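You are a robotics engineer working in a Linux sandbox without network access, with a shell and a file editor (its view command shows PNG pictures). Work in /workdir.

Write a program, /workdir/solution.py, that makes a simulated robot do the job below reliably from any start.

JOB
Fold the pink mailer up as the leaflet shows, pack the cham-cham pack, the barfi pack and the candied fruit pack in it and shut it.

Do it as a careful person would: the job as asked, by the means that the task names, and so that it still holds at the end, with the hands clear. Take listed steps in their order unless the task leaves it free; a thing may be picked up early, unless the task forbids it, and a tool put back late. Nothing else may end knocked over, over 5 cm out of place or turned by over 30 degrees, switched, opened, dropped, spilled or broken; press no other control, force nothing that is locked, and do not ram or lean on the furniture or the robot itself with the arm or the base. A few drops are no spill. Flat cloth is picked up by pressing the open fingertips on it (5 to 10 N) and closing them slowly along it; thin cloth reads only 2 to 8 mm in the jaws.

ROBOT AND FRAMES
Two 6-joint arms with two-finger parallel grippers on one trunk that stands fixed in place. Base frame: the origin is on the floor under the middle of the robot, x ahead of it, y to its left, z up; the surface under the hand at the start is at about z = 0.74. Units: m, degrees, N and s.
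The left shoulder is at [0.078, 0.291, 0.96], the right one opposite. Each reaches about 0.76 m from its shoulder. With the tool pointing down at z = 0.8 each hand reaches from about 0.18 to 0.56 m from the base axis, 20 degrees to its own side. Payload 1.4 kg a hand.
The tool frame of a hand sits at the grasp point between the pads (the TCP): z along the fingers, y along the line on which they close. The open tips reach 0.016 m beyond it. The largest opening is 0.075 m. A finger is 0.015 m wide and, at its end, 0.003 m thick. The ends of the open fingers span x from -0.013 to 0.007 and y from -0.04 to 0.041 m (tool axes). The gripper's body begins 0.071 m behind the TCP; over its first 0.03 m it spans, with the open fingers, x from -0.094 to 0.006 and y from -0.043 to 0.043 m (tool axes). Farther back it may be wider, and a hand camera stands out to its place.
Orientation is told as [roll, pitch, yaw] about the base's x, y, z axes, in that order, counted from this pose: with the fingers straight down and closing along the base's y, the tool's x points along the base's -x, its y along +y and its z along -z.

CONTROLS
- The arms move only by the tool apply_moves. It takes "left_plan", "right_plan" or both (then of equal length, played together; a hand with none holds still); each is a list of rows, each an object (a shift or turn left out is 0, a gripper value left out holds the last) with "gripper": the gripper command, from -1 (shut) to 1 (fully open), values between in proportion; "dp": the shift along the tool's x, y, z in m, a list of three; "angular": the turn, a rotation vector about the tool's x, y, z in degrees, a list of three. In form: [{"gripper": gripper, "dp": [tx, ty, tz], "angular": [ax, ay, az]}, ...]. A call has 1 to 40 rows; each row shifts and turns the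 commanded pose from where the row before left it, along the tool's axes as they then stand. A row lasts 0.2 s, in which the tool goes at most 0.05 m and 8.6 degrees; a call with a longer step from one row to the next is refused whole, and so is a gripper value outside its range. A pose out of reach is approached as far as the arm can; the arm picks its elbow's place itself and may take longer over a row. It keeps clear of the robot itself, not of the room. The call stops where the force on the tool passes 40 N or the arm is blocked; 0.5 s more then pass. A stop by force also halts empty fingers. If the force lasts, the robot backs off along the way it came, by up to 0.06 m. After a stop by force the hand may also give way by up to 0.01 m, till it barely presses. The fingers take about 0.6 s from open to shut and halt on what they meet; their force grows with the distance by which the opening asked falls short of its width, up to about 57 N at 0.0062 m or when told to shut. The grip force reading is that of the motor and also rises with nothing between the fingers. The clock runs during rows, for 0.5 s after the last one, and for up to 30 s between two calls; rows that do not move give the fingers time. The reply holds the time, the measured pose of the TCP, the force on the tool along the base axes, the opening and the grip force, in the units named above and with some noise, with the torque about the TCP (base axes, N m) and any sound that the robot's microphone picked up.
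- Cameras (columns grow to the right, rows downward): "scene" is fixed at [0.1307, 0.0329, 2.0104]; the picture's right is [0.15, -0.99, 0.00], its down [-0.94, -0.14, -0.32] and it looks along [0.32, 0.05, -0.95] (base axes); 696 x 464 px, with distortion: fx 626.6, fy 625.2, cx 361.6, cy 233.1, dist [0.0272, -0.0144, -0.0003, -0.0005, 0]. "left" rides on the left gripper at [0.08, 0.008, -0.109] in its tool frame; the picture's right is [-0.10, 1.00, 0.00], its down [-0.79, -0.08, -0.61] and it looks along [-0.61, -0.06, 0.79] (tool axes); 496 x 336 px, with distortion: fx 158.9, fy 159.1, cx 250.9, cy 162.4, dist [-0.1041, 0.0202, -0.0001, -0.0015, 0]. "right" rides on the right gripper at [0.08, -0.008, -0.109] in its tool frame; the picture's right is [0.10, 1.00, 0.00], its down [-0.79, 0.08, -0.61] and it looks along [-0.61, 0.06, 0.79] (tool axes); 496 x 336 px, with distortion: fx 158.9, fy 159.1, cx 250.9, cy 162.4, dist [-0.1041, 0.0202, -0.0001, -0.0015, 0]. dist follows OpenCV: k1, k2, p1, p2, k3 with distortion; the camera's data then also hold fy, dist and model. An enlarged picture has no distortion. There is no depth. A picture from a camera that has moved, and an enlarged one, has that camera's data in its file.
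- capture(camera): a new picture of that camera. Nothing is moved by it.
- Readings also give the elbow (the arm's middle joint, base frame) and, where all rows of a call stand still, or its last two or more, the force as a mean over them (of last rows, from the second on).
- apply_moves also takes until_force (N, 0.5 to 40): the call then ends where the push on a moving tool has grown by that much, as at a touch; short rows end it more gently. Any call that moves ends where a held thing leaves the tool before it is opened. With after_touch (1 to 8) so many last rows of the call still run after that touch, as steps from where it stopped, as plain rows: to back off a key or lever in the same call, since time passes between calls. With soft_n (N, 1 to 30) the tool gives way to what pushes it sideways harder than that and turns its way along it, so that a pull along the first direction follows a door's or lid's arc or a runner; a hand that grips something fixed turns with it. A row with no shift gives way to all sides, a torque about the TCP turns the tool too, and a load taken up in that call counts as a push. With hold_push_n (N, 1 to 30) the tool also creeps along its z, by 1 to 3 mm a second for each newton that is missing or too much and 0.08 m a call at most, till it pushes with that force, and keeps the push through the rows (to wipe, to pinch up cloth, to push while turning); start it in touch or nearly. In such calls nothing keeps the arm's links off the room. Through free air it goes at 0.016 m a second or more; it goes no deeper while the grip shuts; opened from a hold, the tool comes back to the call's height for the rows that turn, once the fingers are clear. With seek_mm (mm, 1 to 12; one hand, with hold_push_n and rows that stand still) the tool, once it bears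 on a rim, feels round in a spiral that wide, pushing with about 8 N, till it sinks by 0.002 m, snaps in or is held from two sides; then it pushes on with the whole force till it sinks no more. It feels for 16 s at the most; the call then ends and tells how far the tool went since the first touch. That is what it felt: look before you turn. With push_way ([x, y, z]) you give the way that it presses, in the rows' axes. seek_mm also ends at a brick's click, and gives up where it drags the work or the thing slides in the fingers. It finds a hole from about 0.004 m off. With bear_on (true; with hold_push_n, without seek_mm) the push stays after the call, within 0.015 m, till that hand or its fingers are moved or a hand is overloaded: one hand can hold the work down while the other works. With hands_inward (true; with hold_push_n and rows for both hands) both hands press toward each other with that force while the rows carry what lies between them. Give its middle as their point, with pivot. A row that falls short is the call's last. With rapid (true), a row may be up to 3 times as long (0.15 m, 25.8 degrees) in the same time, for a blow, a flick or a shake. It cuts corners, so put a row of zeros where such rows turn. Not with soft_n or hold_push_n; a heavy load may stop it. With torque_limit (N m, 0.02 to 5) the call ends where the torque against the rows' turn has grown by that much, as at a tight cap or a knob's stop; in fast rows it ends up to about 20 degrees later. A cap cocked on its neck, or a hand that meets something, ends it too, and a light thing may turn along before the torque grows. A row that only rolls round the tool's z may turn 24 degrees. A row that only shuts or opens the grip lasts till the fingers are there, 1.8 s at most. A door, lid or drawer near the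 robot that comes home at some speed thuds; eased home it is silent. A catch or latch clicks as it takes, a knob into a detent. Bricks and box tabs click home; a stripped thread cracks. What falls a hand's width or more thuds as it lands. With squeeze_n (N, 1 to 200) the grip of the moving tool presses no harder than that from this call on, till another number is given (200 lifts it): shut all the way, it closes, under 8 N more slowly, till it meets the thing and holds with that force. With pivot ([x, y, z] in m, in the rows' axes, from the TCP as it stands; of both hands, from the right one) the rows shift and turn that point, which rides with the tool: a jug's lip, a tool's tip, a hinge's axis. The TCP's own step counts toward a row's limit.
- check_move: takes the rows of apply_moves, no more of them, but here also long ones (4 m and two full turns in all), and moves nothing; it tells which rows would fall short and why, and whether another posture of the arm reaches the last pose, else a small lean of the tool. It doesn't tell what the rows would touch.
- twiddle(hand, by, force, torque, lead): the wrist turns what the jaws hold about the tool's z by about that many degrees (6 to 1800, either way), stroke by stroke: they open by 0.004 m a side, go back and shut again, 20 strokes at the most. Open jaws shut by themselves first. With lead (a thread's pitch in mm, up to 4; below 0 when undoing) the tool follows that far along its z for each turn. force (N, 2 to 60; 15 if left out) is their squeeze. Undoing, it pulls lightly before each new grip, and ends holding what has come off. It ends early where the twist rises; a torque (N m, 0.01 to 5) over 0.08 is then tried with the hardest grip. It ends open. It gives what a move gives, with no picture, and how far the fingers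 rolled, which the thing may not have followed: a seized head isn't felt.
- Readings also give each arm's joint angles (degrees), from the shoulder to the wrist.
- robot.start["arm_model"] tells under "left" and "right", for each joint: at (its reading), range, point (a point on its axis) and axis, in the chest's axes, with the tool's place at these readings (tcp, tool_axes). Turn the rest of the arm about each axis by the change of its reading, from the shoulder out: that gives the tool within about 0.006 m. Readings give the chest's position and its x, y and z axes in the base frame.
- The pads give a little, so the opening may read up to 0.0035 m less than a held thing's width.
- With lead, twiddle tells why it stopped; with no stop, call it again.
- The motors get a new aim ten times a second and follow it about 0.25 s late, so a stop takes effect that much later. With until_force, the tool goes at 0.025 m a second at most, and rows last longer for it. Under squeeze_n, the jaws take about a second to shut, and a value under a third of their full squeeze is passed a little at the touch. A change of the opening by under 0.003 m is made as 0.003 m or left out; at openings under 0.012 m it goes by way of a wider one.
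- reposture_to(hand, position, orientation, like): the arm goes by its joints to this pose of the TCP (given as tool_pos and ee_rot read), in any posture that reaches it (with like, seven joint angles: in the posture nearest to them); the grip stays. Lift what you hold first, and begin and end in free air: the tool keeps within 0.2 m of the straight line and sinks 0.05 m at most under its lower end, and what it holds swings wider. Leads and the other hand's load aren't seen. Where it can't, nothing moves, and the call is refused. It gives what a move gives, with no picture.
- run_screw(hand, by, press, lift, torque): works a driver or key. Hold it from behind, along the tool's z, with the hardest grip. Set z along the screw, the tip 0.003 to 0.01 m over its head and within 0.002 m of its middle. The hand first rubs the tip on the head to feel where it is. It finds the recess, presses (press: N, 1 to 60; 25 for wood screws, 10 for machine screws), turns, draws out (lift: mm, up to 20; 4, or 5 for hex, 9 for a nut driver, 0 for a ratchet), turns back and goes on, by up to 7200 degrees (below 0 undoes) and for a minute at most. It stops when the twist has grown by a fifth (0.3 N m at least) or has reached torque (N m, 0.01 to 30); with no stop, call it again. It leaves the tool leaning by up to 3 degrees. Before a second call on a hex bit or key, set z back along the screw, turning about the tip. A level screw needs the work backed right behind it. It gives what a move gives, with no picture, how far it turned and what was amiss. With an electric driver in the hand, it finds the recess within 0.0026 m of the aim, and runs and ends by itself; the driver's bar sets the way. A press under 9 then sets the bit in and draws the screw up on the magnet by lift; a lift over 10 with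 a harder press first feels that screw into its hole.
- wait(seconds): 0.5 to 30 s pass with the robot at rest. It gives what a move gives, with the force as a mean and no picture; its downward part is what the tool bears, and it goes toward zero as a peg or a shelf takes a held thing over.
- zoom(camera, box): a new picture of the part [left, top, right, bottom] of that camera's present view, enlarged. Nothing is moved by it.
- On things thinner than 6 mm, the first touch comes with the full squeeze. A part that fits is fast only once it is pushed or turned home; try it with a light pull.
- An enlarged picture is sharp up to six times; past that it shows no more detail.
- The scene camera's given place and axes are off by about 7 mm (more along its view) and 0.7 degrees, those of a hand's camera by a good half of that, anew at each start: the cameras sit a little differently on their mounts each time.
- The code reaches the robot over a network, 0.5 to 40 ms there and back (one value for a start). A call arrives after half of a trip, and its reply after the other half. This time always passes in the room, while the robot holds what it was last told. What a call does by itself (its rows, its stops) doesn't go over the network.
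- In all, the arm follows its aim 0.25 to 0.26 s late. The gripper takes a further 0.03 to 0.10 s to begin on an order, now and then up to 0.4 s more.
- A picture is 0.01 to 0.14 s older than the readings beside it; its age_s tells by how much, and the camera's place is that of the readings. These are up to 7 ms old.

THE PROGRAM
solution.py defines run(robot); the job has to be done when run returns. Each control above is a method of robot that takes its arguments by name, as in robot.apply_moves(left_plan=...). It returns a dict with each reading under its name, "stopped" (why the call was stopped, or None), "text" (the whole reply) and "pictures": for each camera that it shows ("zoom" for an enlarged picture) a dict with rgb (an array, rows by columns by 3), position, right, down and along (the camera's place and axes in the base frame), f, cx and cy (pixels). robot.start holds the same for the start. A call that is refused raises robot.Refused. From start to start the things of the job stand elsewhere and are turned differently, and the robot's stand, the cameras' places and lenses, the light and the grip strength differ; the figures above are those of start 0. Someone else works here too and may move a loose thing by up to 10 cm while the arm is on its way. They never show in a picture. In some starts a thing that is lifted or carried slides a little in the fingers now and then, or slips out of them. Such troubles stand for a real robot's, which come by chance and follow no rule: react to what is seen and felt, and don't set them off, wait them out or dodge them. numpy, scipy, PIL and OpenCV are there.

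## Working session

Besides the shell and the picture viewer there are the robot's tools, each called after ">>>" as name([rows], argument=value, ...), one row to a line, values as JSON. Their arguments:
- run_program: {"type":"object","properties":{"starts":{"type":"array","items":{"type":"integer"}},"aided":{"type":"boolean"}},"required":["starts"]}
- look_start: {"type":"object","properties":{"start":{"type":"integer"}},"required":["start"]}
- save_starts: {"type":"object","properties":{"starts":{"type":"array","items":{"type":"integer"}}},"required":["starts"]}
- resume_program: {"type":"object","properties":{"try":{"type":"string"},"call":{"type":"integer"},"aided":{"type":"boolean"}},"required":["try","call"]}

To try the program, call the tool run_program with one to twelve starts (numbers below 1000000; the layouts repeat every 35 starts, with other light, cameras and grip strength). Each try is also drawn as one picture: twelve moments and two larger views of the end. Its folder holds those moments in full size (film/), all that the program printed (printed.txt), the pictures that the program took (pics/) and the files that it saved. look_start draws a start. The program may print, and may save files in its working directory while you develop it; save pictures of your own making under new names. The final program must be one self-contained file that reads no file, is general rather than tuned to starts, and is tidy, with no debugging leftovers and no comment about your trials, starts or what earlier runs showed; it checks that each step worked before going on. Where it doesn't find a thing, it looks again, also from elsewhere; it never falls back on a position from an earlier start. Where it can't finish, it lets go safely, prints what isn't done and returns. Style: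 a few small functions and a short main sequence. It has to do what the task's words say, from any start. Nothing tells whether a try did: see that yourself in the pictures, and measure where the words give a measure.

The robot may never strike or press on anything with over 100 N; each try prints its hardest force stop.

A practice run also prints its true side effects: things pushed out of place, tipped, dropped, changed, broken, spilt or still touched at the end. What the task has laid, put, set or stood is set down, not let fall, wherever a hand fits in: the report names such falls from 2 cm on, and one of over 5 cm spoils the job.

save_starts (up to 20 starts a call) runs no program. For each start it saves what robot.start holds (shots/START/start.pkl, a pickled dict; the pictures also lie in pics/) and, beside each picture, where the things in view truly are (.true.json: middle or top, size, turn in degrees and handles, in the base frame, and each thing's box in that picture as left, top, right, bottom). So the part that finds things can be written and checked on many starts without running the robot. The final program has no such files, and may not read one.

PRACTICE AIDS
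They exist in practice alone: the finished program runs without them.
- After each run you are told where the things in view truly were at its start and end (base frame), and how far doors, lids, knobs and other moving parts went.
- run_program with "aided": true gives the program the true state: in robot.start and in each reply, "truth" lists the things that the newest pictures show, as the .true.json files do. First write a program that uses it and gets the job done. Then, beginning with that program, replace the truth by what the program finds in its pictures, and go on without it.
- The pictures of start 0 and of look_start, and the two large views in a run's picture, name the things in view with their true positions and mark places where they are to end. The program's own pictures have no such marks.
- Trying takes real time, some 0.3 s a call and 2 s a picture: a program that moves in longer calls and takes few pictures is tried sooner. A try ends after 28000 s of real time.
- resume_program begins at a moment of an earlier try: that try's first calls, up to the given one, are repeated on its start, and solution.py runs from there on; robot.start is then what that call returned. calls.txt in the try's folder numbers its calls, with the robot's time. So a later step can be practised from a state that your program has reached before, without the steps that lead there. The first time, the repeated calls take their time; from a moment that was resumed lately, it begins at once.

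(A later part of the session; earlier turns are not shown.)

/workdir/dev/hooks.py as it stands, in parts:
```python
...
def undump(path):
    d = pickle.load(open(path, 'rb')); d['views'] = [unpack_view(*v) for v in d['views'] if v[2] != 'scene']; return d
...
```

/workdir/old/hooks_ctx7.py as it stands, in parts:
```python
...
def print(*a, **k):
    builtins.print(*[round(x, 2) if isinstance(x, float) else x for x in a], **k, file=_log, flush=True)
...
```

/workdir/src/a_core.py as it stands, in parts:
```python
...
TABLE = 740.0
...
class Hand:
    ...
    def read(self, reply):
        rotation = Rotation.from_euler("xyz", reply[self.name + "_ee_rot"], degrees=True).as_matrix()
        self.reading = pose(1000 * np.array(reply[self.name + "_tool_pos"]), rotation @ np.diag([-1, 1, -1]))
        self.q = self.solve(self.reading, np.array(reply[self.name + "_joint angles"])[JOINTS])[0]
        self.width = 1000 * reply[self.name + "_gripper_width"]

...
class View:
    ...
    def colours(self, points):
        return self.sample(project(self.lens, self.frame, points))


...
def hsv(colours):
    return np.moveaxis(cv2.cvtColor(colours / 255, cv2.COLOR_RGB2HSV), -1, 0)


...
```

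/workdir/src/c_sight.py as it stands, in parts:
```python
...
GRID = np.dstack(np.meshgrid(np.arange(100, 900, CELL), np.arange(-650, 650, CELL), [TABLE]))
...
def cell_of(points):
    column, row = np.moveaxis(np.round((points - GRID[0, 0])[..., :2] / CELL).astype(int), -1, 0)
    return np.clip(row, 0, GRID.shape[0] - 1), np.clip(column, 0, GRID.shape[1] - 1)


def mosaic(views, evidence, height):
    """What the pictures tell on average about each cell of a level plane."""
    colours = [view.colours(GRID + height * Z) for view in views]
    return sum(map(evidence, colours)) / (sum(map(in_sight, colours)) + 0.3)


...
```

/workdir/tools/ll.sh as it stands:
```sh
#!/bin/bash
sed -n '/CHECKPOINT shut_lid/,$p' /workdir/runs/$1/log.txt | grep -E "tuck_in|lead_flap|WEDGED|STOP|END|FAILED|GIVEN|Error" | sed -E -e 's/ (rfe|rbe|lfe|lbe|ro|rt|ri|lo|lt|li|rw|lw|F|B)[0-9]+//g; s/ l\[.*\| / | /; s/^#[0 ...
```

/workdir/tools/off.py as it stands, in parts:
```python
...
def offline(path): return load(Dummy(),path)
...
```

>>> resume_program(try="092_start82", call=329, aided=true)

```text
start 82: the program ran to its end; ended at 777 s after 16 calls; force stops 0; side effects: none; picture: runs/097_start82/film.png
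truly, at the start (base frame, m): pink mailer middle [0.488, -0.122, 0.741], turned 18.0 degrees; cham-cham pack middle [0.504, -0.29, 0.752], turned 154.0 degrees; pink mailer inside top [0.486, -0.118, 0.743], turned 18.0 degrees; barfi pack middle [0.345, 0.262, 0.75], turned 79.0 degrees; candied fruit pack middle [0.636, -0.359, 0.75], turned 51.0 degrees; press spindle middle [0.398, -0.592, 0.786], turned 90.0 degrees; steel leg sleeve middle [0.372, -0.537, 0.773], turned -90.0 degrees; steel leg sleeve middle [0.372, -0.482, 0.773], turned -90.0 degrees; brass pillar sleeve middle [0.424, -0.537, 0.789], turned -90.0 degrees; pink mailer left lid wing middle [0.346, 0.001, 0.741], turned to 0.0 degrees (shut 90.0, open 0.0); brass pillar sleeve middle [0.424, -0.482, 0.789], turned -90.0 degrees; peg board middle [0.398, -0.507, 0.754], turned -90.0 degrees; steel leg sleeve middle [0.372, -0.427, 0.773], turned -90.0 degrees; pink mailer tuck flap middle [0.417, 0.102, 0.741], turned to -0.0 degrees (shut 90.0, open 0.0); pink mailer left back ear middle [0.361, -0.079, 0.741], turned to 0.0 degrees (shut 90.0, open 0.0); brass pillar sleeve middle [0.424, -0.427, 0.789], turned -90.0 degrees
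truly, at the end (base frame, m): pink mailer right wall top middle [0.469, -0.098, 0.799], turned to 91.6 degrees (shut 90.0, open 0.0); pink mailer left wall top middle [0.468, 0.073, 0.799], turned to 93.0 degrees (shut 90.0, open 0.0); pink mailer right outer wall middle [0.47, -0.101, 0.771], turned to 89.5 degrees (shut 90.0, open 0.0); pink mailer right lid wing middle [0.47, -0.089, 0.776], turned to 92.7 degrees (shut 90.0, open 0.0); pink mailer right inner wall middle [0.469, -0.094, 0.771], turned to 87.7 degrees (shut 90.0, open 0.0); pink mailer left outer wall middle [0.468, 0.076, 0.771], turned to 89.5 degrees (shut 90.0, open 0.0); pink mailer left lid wing middle [0.469, 0.064, 0.776], turned to 91.2 degrees (shut 90.0, open 0.0); pink mailer left inner wall middle [0.468, 0.069, 0.771], turned to 86.2 degrees (shut 90.0, open 0.0); pink mailer lid middle [0.469, -0.013, 0.797], turned to 91.3 degrees (shut 90.0, open 0.0); brass pillar sleeve middle [0.424, -0.427, 0.789], turned -90.0 degrees; pink mailer front wall middle [0.417, -0.013, 0.77], turned to 89.1 degrees (shut 90.0, open 0.0); pink mailer tuck flap middle [0.42, -0.013, 0.769], turned to 88.2 degrees (shut 90.0, open 0.0); steel leg sleeve middle [0.372, -0.427, 0.773], turned -90.0 degrees; pink mailer back wall middle [0.52, -0.012, 0.771], turned to 91.3 degrees (shut 90.0, open 0.0); brass pillar sleeve middle [0.424, -0.482, 0.789], turned -90.0 degrees; steel leg sleeve middle [0.372, -0.482, 0.773], turned -90.0 degrees
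truly, parts that move: pink mailer left lid wing turns from 90 (shut) to 0 (open) degrees: 0 at the start, 0 to 91.2 on the way, 91.2 at the end; pink mailer tuck flap turns from 90 (shut) to 0 (open) degrees: -0 at the start, -0 to 138.8 on the way, 88.2 at the end; pink mailer left back ear turns from 90 (shut) to 0 (open) degrees: 0 at the start, 0 to 0 on the way, 0 at the end; pink mailer right lid wing turns from 90 (shut) to 0 (open) degrees: 92.8 at the start, 92.7 to 92.8 on the way, 92.7 at the end; pink mailer left wall top turns from 90 (shut) to 0 (open) degrees: 93.1 at the start, 93 to 93.1 on the way, 93 at the end; pink mailer lid turns from 90 (shut) to 0 (open) degrees: 1.6 at the start, 1.6 to 91.4 on the way, 91.3 at the end; pink mailer right wall top turns from 90 (shut) to 0 (open) degrees: 91.6 at the start, 91.6 to 91.6 on the way, 91.6 at the end; pink mailer left outer wall turns from 90 (shut) to 0 (open) degrees: 89.5 at the start, 89.5 to 89.5 on the way, 89.5 at the end
```

```bash
cd /workdir; tools/ll.sh 097_start82; sed -n '/TRY put_in cand/,$p' runs/092_start76/log.txt | sed -E -e 's/ (rfe|rbe|lfe|lbe|ro|rt|ri|lo|lt|li|F|B)[0-9]+//g; s/cpu.*cand/cand/' | grep -v "release" | cut -c1-130 | head -40; grep -E "SITES|TRY (set_aside|pull)" runs/092_start76/log.txt
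```

```text
tuck_in:1767 r[12 15 133] e[3 -8 -6] r3 w48.4 | [463 -11 y-89] L10 T117
lead_flap:1742 r[11 4 120] e[2 -9 -3] r3 w34.1 | [461 -11 y-89] L22 T136
WEDGED L24 T129 true L22 T136
  STOP 335 stopped in row 8 (right hand): the held thing left the tool; | [461 -11 y-89] L34 T139
lead_flap:1749 r[11 -4 109] e[6 1 2] r1 w33.9 | [461 -11 y-89] L34 T139
WEDGED L36 T131 true L34 T139
lead_flap:1749 r[10 -16 92] e[3 -2 -3] r1 w34.1 | [461 -11 y-89] L49 T137
WEDGED L50 T130 true L49 T137
lead_flap:1749 r[10 -27 72] e[3 -5 -7] r2 w34.5 | [461 -11 y-89] L72 T129
WEDGED L72 T125 true L72 T129
tuck_in:1769 r[9 -30 67] e[3 1 1] r1 w46.2 | [457 -12 y-90] L91 T88
tuck_in:1771 r[5 -31 123] e[0 0 -3] r1 w46.4 | [457 -12 y-90] L91 T88
END 777.0 [457 -12 y-90] L91 T88  chamin[ 2. 11. 15.]y-0 barfin[-27.  10.  37.]y180 candin[38.  9. 37.]y-89
TRY put_in candied fruit pack
#298 t660 pick_up:1099 r[274 167 81] e[0 2 2] r1 w75.0 | [400 26 y-90] rw1
PACK #299 candi agreed 0.91 [563 -249 y110] err [ 3.8 -3.7  0.8]
PACK #299 candi agreed 0.90 [563 -249 y110] err [ 3.8 -3.5  0.3]
#300 t662 pick_up:1105 r[275 166 8] e[1 1 -1] r0 w75.0 | [400 26 y-90] rw1
#301 t668 pick_up:1106 r[275 164 3] e[1 -1 -6] r1 w0.0 | [400 26 y-90] rw1
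#302 t669 pick_up:1107 r[275 166 27] e[1 1 -2] r0 w0.0 | [400 26 y-90] rw1
FAILED put_in Failed the candied fruit pack is not in the jaws
#309 t684 logged:1913 l[-214 -31 190] e[1 1 0] r0 w0.0 r[214 -26 193] e[-1 3 3] r1 w0.0 | [400 26 y-90] rw1
LOOK #311 agreed 0.74 [401 27 y-90] moved [-0.8 -4.   0. ] err [-1.3  1.   0.3] cand[ 573. -171.  750.]y20
#312 t688 logged:1913 l[-172 39 292] e[-1 0 2] r0 w0.0 r[169 41 289] e[0 0 -1] r0 w0.0 | [400 26 y-90] rw1
LOOK #314 agreed 0.68 [404 27 y-90] moved [-0.2 -1.2  0.2] err [-0.8  3.7  0.6] cand[ 573. -171.  750.]y20
PACK #314 candi agreed -0.89 [429 -8 y179] err [-76.6 202.9 -21.5]
PACK #314 candi agreed 0.00 [-25 -578 y60] err [-702.6 -170.2   39.3]
#315 t693 locate:940 l[-224 -72 201] e[-1 0 1] r0 w0.0 r[276 -68 199] e[0 1 -1] r0 w0.0 | [400 26 y-90] rw1
PACK #317 candi agreed 0.47 [851 -329 y4] err [ 204.5 -246.4  -16.7]
PACK #317 candi agreed 0.00 [767 -315 y48] err [ 130.9 -203.5   27.3]
PACK #317 candi agreed 0.71 [845 -197 y23] err [ 245.6 -120.6    2.3]
PACK #317 candi agreed 0.00 [863 -391 y45] err [ 193.9 -308.5   24.3]
TRY put_in candied fruit pack
FAILED put_in Failed there is no room to grip the candied fruit pack
#324 t702 logged:1913 l[-215 -33 192] e[0 0 2] r0 w0.0 r[215 -29 191] e[0 1 1] r0 w0.0 | [400 26 y-90] rw1
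LOOK #326 agreed 0.74 [401 26 y-90] moved [ 0.8 -2.8  0.1] err [-0.   1.   0.7] cand[ 573. -171.  750.]y20
#327 t706 logged:1913 l[-172 36 292] e[-1 -1 2] r0 w0.0 r[168 39 293] e[-1 -1 3] r0 w0.0 | [400 26 y-90] rw1
LOOK #329 agreed 0.68 [404 26 y-90] moved [ 0.5  0.  -0.5] err [-0.3  3.7  0.1] cand[ 573. -171.  750.]y20
PACK #329 candi agreed -0.89 [427 -8 y4] err [-78.9 204.1 -17. ]
PACK #329 candi agreed 0.00 [-25 -578 y60] err [-702.6 -170.2   39.3]
#330 t711 locate:940 l[-222 -69 199] e[1 3 -1] r0 w0.0 r[276 -66 198] e[0 2 -2] r0 w0.0 | [400 26 y-90] rw1
PACK #332 candi agreed 0.44 [851 -346 y7] err [ 198.6 -262.1  -13.7]
PACK #332 candi agreed 0.00 [775 -320 y48] err [ 136.7 -211.    27.3]
PACK #332 candi agreed 0.67 [849 -203 y23] err [ 247.2 -127.6    2.3]
PACK #332 candi agreed 0.00 [863 -396 y48] err [ 192.2 -313.1   27.3]
TRY put_in candied fruit pack
FAILED put_in Failed there is no room to grip the candied fruit pack
#339 t720 logged:1913 l[-213 -33 191] e[2 0 1] r0 w0.0 r[214 -30 188] e[-1 0 -2] r0 w0.0 | [400 26 y-90] rw1
LOOK #341 agreed 0.75 [401 26 y-90] moved [ 0.  -3.   0.5] err [-0.3  0.7  0.6] cand[ 573. -171.  750.]y20
#342 t724 logged:1913 l[-172 37 289] e[-1 0 -1] r0 w0.0 r[169 38 288] e[0 -2 -2] r1 w0.0 | [400 26 y-90] rw1
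LOOK #344 agreed 0.68 [405 26 y-90] moved [0.  0.5 0.1] err [-0.3  4.2  0.2] cand[ 573. -171.  750.]y20
PACK #344 candi agreed -0.89 [427 -10 y2] err [-79.5 202.3 -18.9]
PACK #344 candi agreed 0.00 [-108 -1010 y76] err [-933.1 -545.2  -34.7]
SITES edge 220.0 front [400 0 y-86] ear [385 0 y-90] tray [405 40 y-90] turn [445.   3.]
TRY set_aside barfi pack [400 340 y24]
TRY set_aside cham-cham pack [295 -215 y106]
TRY set_aside candied fruit pack [565 -245 y-70]
```

```bash
cd /workdir; cat > /tmp/t2.py <<'E'
exec(open('/workdir/tools/off.py').read())
work=offline('092_start76/ck_pack_all.pkl')
d=undump('/workdir/runs/092_start76/pack_317.pkl')
pack=work.loose[2]
views=d['views']
top=np.hstack([v.rgb for v in views])
ev=mosaic(views,pack.colour,14)
col=sum(v.colours(GRID+14*Z) for v in views[1:])
def up(a): return cv2.resize(np.uint8(np.clip(a,0,255)).transpose(1,0,2)[::-1,::-1],None,fx=1.9,fy=1.9,interpolation=cv2.INTER_NEAREST)
e=np.dstack([ev*127+127]*3); e[work.others,2]=255; e[work.others,0]*=0.7
bot=np.hstack([up(col),up(e)])
W=max(top.shape[1],bot.shape[1]); pad=lambda a: np.pad(a,((0,0),(0,W-a.shape[1]),(0,0)))
cv2.imwrite('/tmp/m.png',np.vstack([pad(top),pad(bot)])[...,::-1])
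p=np.array([[[573,-171,TABLE+20]]],float)
for v in views:
    for z in (20,10): print(v.name, np.array(hsv(v.colours(p-(20-z)*Z))).ravel(), v.hand.gain)
p=np.array([[[845,-197,TABLE+14]]],float)
for v in views: print(v.name, np.array(hsv(v.colours(p))).ravel())
print(work.others[cell_of(np.array([573,-171,0.]))], work.others[cell_of(np.array([845,-197,0.]))])
E
python3 /tmp/t2.py; for s in 70 72 75; do grep -B5 -A9 "FAILED put_in" runs/092_start$s/log.txt | grep -E "pick_up|PACK|put_in|deliver|travel" | sed -E 's/\|.*//' | cut -c1-100; done
```

```text
left [342.    0.4   0.4] [1.1 1.  0.9]
left [341.9   0.4   0.4] [1.1 1.  0.9]
right [214.6   0.4   0.1] [1.1 1.  1. ]
right [211.2   0.3   0.1] [1.1 1.  1. ]
left [32.5  0.4  0.5]
right [4.2 0.3 0. ]
False True
PACK #281 cham- agreed 0.95 [608 -319 y32] err [ 4.3 -1.1  0.7]
PACK #281 cham- agreed 0.95 [608 -319 y32] err [ 4.  -0.9  0.2]
#282 t638 pick_up:1105 r[343 207 12] e[1 -2 -1] r1 w67.0 
#283 t644 pick_up:1106 r[342 205 5] e[0 -4 -8] r1 w0.0 
#284 t646 pick_up:1107 r[342 205 28] e[0 -4 -5] r1 w0.0 
FAILED put_in Failed the cham-cham pack is not in the jaws
PACK #293 cham- agreed 0.00 [573 6 y-90] err [ 84.9 373.7 -32.3]
PACK #241 cham- agreed 0.94 [429 -277 y169] err [ 0.2 -3.2 -0.4]
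PACK #241 cham- agreed 0.94 [428 -276 y169] err [-0.8 -3.2 -0.4]
#242 t522 pick_up:1105 r[298 23 23] e[0 1 10] r0 w66.5 
#243 t529 pick_up:1106 r[296 21 12] e[-2 -1 -1] r1 w0.0 
#244 t530 pick_up:1107 r[295 24 34] e[-2 2 1] r1 w0.0 
FAILED put_in Failed the cham-cham pack is not in the jaws
PACK #253 cham- agreed 0.00 [573 13 y-89] err [143.9 254.9  11.2]
PACK #268 barfi agreed 0.64 [295 267 y105] err [-0.3 -0.4  1.2]
PACK #268 barfi agreed 0.88 [294 269 y104] err [-2.3 -0.3  0.7]
#269 t578 pick_up:1105 l[-271 -115 8] e[-1 -1 -1] r0 w62.1 
#270 t584 pick_up:1106 l[-273 -118 7] e[-4 -3 -2] r1 w0.0 
#271 t584 pick_up:1107 l[-273 -114 29] e[-3 1 0] r1 w0.0 
FAILED put_in Failed the barfi pack is not in the jaws
```

View /tmp/m.png

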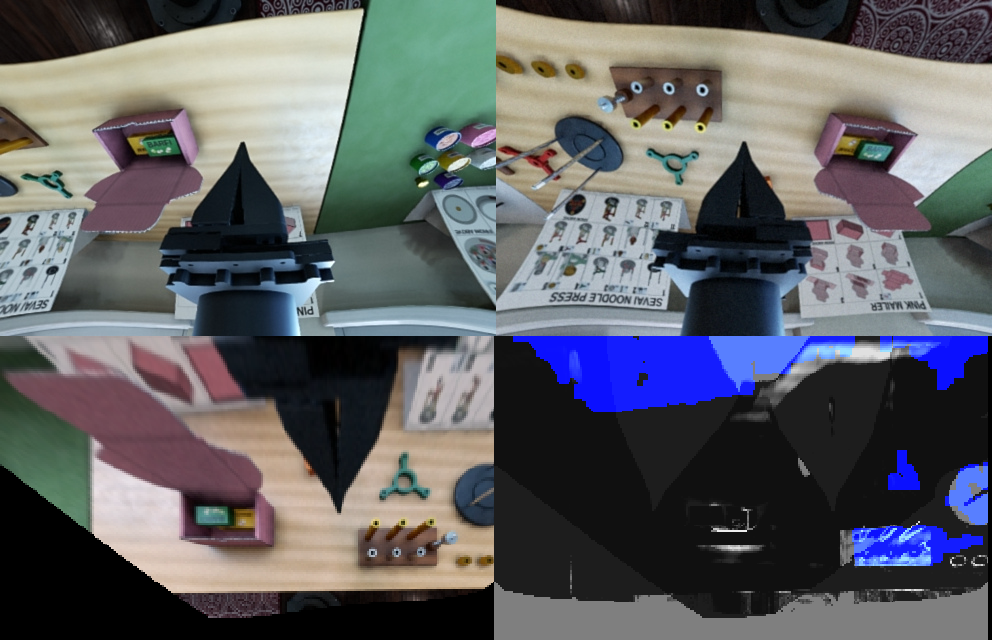

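```bash
cd /workdir; cat src/e_work.py; cat tools/build.sh; cat tools/s3.py; cat /tmp/t2.py
```

```text
# ---------------------------------------------------------------- the work place

BLANK_CENTRE = np.array([0, 45, 0])
PRY_SPOT = np.array([45, -119, 0])  # a fingertip comes down here and must not catch on the table's edge


def lookouts(hand, box):
    """Poses for a look at the mailer from its side and from the front, the better one first."""
    upright = box.angles["back"] > 30
    x, y = np.clip(box.at([0, 35, 0])[:2], [330, -60], [480, 110])
    beside = aim([x, y + hand.side * 170, TABLE + 230 + 60 * upright],
                 [(x - 300) / 800 + 0.22 * upright, -0.58 * hand.side, -1], hand.side * Y)
    before = aim([max(x - 70, 330), y + hand.side * 215, TABLE + 190], [0.21, 0, -1], -X)
    return [before, beside] if upright else [beside, before]


class Work:
    """The robot at its table, with what it has seen of the mailer, the packs and the room round them."""

    def __init__(self, rig):
        blank, self.views = calibrate(rig)
        self.rig, self.box, self.loose, self.others = rig, Box(blank), packs(), np.zeros(GRID.shape[:2], bool)
        table = mosaic(self.views, bare, 0) > 0.45
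        edge = GRID[0, (table[abs(GRID[:, 0, 1]) < 350].mean(0) > 0.25).argmax(), 0]
        self.brink = GRID[..., 0] <= edge + 10
        for pack in self.loose:
            self.locate(pack, self.views)
        known = footprint(flat(blank), 12) | footprint([pack.solids()[0] for pack in self.loose], 20)
        self.others = things(self.views, ~table & ~known & ~self.brink)
        right = GRID[self.others & (abs(GRID[..., 0] - 380) < 130) & (GRID[..., 1] < -150)][:, 1].max(initial=-650)
        y = np.clip(right + 275, 0, 50)
        sites = [on_table(400 - d, max(y, d / 2), np.clip(d - 86, -86, -40)) for d in (0, -30, -60, *range(5, 60, 5))]
        self.front_site = self.farthest([site for site in sites if abs(place(site, PRY_SPOT)[0] - edge) > 25])
        self.ear_site = self.farthest([on_table(x, y, -90) for x in range(385, 320, -5)])
        self.turning_centre = self.farthest_centre()
        self.tray_site = on_table(405, np.clip(right + 335, 0, 95), -90)

    def farthest(self, sites):
        """The first of these places for the flat blank that the things behind it leave free, or else the last."""
        return next((site for site in sites if not (footprint(flat(site), 5) & self.others).any()), sites[-1])

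    def farthest_centre(self):
        """A place for the blank's centre where it has room to turn."""
        centre, room = place(self.front_site, BLANK_CENTRE), clearance(self.others)
        while centre[0] > 340 and room[cell_of(centre)] < 235:
            centre -= 5 * X
        return centre

    def round_lid(self, hand, target):
        """Poses that lead from a pose behind the upright lid out to its side; none for a pose elsewhere."""
        u, v, z = place(inverse(self.box.frame), target[:3, 3])
        if self.box.angles["back"] < 70 or v < 70:
            return []
        points = [[-hand.side * max(-hand.side * u, 220), at, max(z, 110)] for at in (v, 70)]
        poses = [pose(self.box.at(point), target[:3, :3]) for point in points]
        return [via for via in poses if hand.posture_for(via) is not None]

    def travel(self, targets, grip=None):
        """Take hands through free air to a pose, or through a list of them, and round the lid where they pass it."""
        routes = {}
        for hand, poses in targets.items():
            routes[hand], last = [], hand.tips(hand.goal)
            for target in poses if isinstance(poses, list) else [poses]:
                out, back = self.round_lid(hand, last), self.round_lid(hand, target)
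                routes[hand] += ([] if out and back else out + back[::-1]) + [target]
                last = target
        self.rig.travel(routes, grip)

    def look(self, expected=None):
        """Draw the hands back and fit the mailer to their pictures; expected holds the angles of creases just worked on."""
        hands, guess = self.rig.hands, self.box.bent(expected or {})
        for choice in (0, 1):
            self.attempt(Work.travel, {hand: lookouts(hand, guess)[choice] for hand in hands}, dict.fromkeys(hands, 0))
            self.views = self.views[:2 * choice] + [self.rig.view(hand) for hand in hands]
            self.box, agreed = fit_box(self.views, guess, list(expected or {}), self.others | self.brink)
            if agreed > 0.88:
                return
        if agreed < 0.5:
            raise Failed("the mailer does not look as it should")

    def find(self, pack, views, reach=None):
        """Search pictures for a pack, on the whole table or within reach of its last place; tells whether it is there.

        A match counts for less where other things have been seen, far from the mailer and far from the pack's last place.
        """
        free = ~self.brink & (footprint(pack.solids(), reach) if reach else True)
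        doubt = 0.35 * (clearance(~self.others) > 10) + ramp(np.linalg.norm(GRID - self.box.frame[:3, 3], axis=-1), 500, 900)
        if pack.frame is not None and not reach:
            doubt -= 0.1 * footprint(pack.solids(), 100)
        evidence = np.where(free, mosaic(views, pack.colour, pack.size[2] * 0.7) - doubt, -1)
        evidence += 0.3 * footprint(pack.solids()) if reach else 0
        cover, fits = list(self.box.solids()) * (self.box.angles["back"] > 30), [(None, 0.4)]
        for _ in range(1 if reach else 4):
            rough = search(evidence, pack.solids, range(0, 180, 12))[0]
            evidence[footprint(pack.solids(rough), 40)] = -1
            for colour in (pack.colour, pack.shaded):
                frame, agreed = fit_pack(views, pack, rough, colour, cover)
                fits.append((frame, np.where(free, agreed - doubt, 0)[cell_of(frame[:3, 3])]))
            frame, agreed = max(fits, key=itemgetter(1))
            if agreed > 0.7:
                break
        if frame is not None:
            turned = pack.frame is not None and abs(wrap(angle_of(frame) - angle_of(pack.frame))) > 90
            pack.frame = shifted(frame, [0, 0, 180 * turned])
            self.others &= ~footprint(pack.solids(), 10)
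        return frame is not None

    def locate(self, pack, views, reach=None):
        """Find a pack in these pictures, or else look for it all over the table from one place after another."""
        places, more = [(330, 250, 0), (400, 330, 25), (330, 200, -25), (290, 380, 0)], []
        while not (self.find(pack, more) if more else views and self.find(pack, views, reach)):
            if not places:
                raise Failed(f"the {pack.name} is nowhere to be seen")
            x, y, turn = places.pop(0)
            self.travel({h: aim([x, h.side * y, TABLE + 200], -Z, rot(h.side * turn * Z) @ -X) for h in self.rig.hands})
            more += map(self.rig.view, self.rig.hands)

    def attempt(self, action, *arguments):
        """Carry out an action; if the robot cannot finish it, its hands let go and draw back. Tells whether it finished."""
        try:
            action(self, *arguments)
            return True
        except (Failed, self.rig.robot.Refused):
            release(self.rig)
            return False

    def perform(self, expected, action, *arguments):
        """Attempt an action and look at the outcome; expected holds the angles that it should leave."""
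        done = self.attempt(action, *arguments)
        self.look(expected if done else {name: self.box.angles[name] for name in expected})
        return done


def release(rig):
    """Open both hands and take them up and away from the work."""
    for hand in rig.hands:
        try:
            rig.move({hand: hand.tips()}, grip={hand: min(75, hand.width + 20)}, rest=2, squeeze_n=200)
            rig.back_off([hand], 40, np.clip(TABLE + 110 - hand.tips()[2, 3], 0, 60))
            rig.move({hand: pose(hand.side * np.clip(200 - hand.side * hand.tips()[1, 3], 0, 70) * Y) @ hand.tips(hand.goal)})
        except (Failed, rig.robot.Refused):
            continue


# ---------------------------------------------------------------- fingertips

def lean(frame, point, s, out, back, camera=-Y):
    """Fingertip pose at a point of the mailer, the wrist leaning out to side s and back toward the robot."""
    return frame @ aim(point, [-s * slope(out), slope(back), -1], camera)


def lowest(target):
    """The same pose, shifted so that the lowest corner of the shut fingertips takes the place of their middle."""
    return target @ pose(np.sign(target[2, :3]) * [6, 2.5, 0])


def by_pad(target, behind, opening):
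    """The same pose, shifted so that the pad on the side `behind` takes the place of the fingertips' middle."""
    return target @ pose([6 * np.clip(6 * target[2, 0], -1, 1), -np.sign(target[:3, 1] @ behind) * opening / 2, 0])


def over(target, height=100):
    """The same pose, at least so high above the table."""
    return raised(target, max(0, TABLE + height - target[2, 3]))


def hand_on(rig, s):
    """The hand on side s of the mailer and the other one."""
    return (rig.right, rig.left)[::s]


def take_card(rig, grips):
    """Move open hands onto panels and shut them."""
    rig.move(grips, step=12)
    rig.grip(dict.fromkeys(grips, 0))
    if any(not 0.7 < hand.width < 7 for hand in grips):
        raise Failed("the card is not in the jaws")


def slide(work, paths, force, friction=0.55):
    """Press shut fingertips on something and slide it along the table; paths maps hands to lists of poses."""
    rig = work.rig
    work.travel({hand: [over(path[0], 70), raised(path[0], 20)] for hand, path in paths.items()}, grip=dict.fromkeys(paths, 0))
    rig.move({hand: [path[0], (path[0], -force * Z)] for hand, path in paths.items()}, step=10)
    rig.move({hand: [(b, force * (friction * unit(b[:3, 3] - a[:3, 3]) - Z)) for a, b in zip(path, path[1:])]
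              for hand, path in paths.items()}, step=5, rest=1)
    rig.back_off(paths, up=50)


def leaning_in(hand, points, camera=None):
    """Poses of a fingertip on points, leaning toward its shoulder as far as it must to reach them, or None."""
    inward = unit((points[0] - hand.points[0]) * [1, 1, 0])
    for tilt in range(14, 40 if camera is None else 60, 5):
        path = [lowest(aim(point, slope(tilt) * inward - Z, -X if camera is None else camera)) for point in points]
        if hand.reaches(path[0], path[len(path) // 2], path[-1], over(path[0], 70)):
            return path
#!/bin/bash
# build.sh <exp files>: dev build
cd /workdir; cat src/*.py dev/hooks.py "$@" > solution.py; python3 -m py_compile solution.py
exec(open('/workdir/tools/off.py').read())
import sys
for f in sorted(glob.glob('/workdir/runs/0[67][892]_*/ck_make_room.pkl')):
    p=f[14:]; w=offline(p); V=[v for v in w.views if v.name!='scene']; out=p[:11]+f' {len(V)}'
    for k in packs():
        t=G.shift@true_frame(G.spy.truth[k.name])
        if k.name[0:3]=='can': t=shifted(t,[0,0,90])
        cells=~(w.others&(abs(GRID[...,1])>450))&~w.brink
        ev=np.where(cells,mosaic(V,k.colour,k.size[2]*.7),-1); g,sc=search(ev,k.solids,range(0,180,12))
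        fr,a=_fitp0(V,k,g,k.colour)
        out+=f' | {k.name[:3]} {xy(t)} s{sc:.2f} a{a:.2f}'+(f' FAR{xy(g)}' if gap(g,t)[0]>25 else '')
    print(out)
exec(open('/workdir/tools/off.py').read())
work=offline('092_start76/ck_pack_all.pkl')
d=undump('/workdir/runs/092_start76/pack_317.pkl')
pack=work.loose[2]
views=d['views']
top=np.hstack([v.rgb for v in views])
ev=mosaic(views,pack.colour,14)
col=sum(v.colours(GRID+14*Z) for v in views[1:])
def up(a): return cv2.resize(np.uint8(np.clip(a,0,255)).transpose(1,0,2)[::-1,::-1],None,fx=1.9,fy=1.9,interpolation=cv2.INTER_NEAREST)
e=np.dstack([ev*127+127]*3); e[work.others,2]=255; e[work.others,0]*=0.7
bot=np.hstack([up(col),up(e)])
W=max(top.shape[1],bot.shape[1]); pad=lambda a: np.pad(a,((0,0),(0,W-a.shape[1]),(0,0)))
cv2.imwrite('/tmp/m.png',np.vstack([pad(top),pad(bot)])[...,::-1])
p=np.array([[[573,-171,TABLE+20]]],float)
for v in views:
    for z in (20,10): print(v.name, np.array(hsv(v.colours(p-(20-z)*Z))).ravel(), v.hand.gain)
p=np.array([[[845,-197,TABLE+14]]],float)
for v in views: print(v.name, np.array(hsv(v.colours(p))).ravel())
print(work.others[cell_of(np.array([573,-171,0.]))], work.others[cell_of(np.array([845,-197,0.]))])
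```

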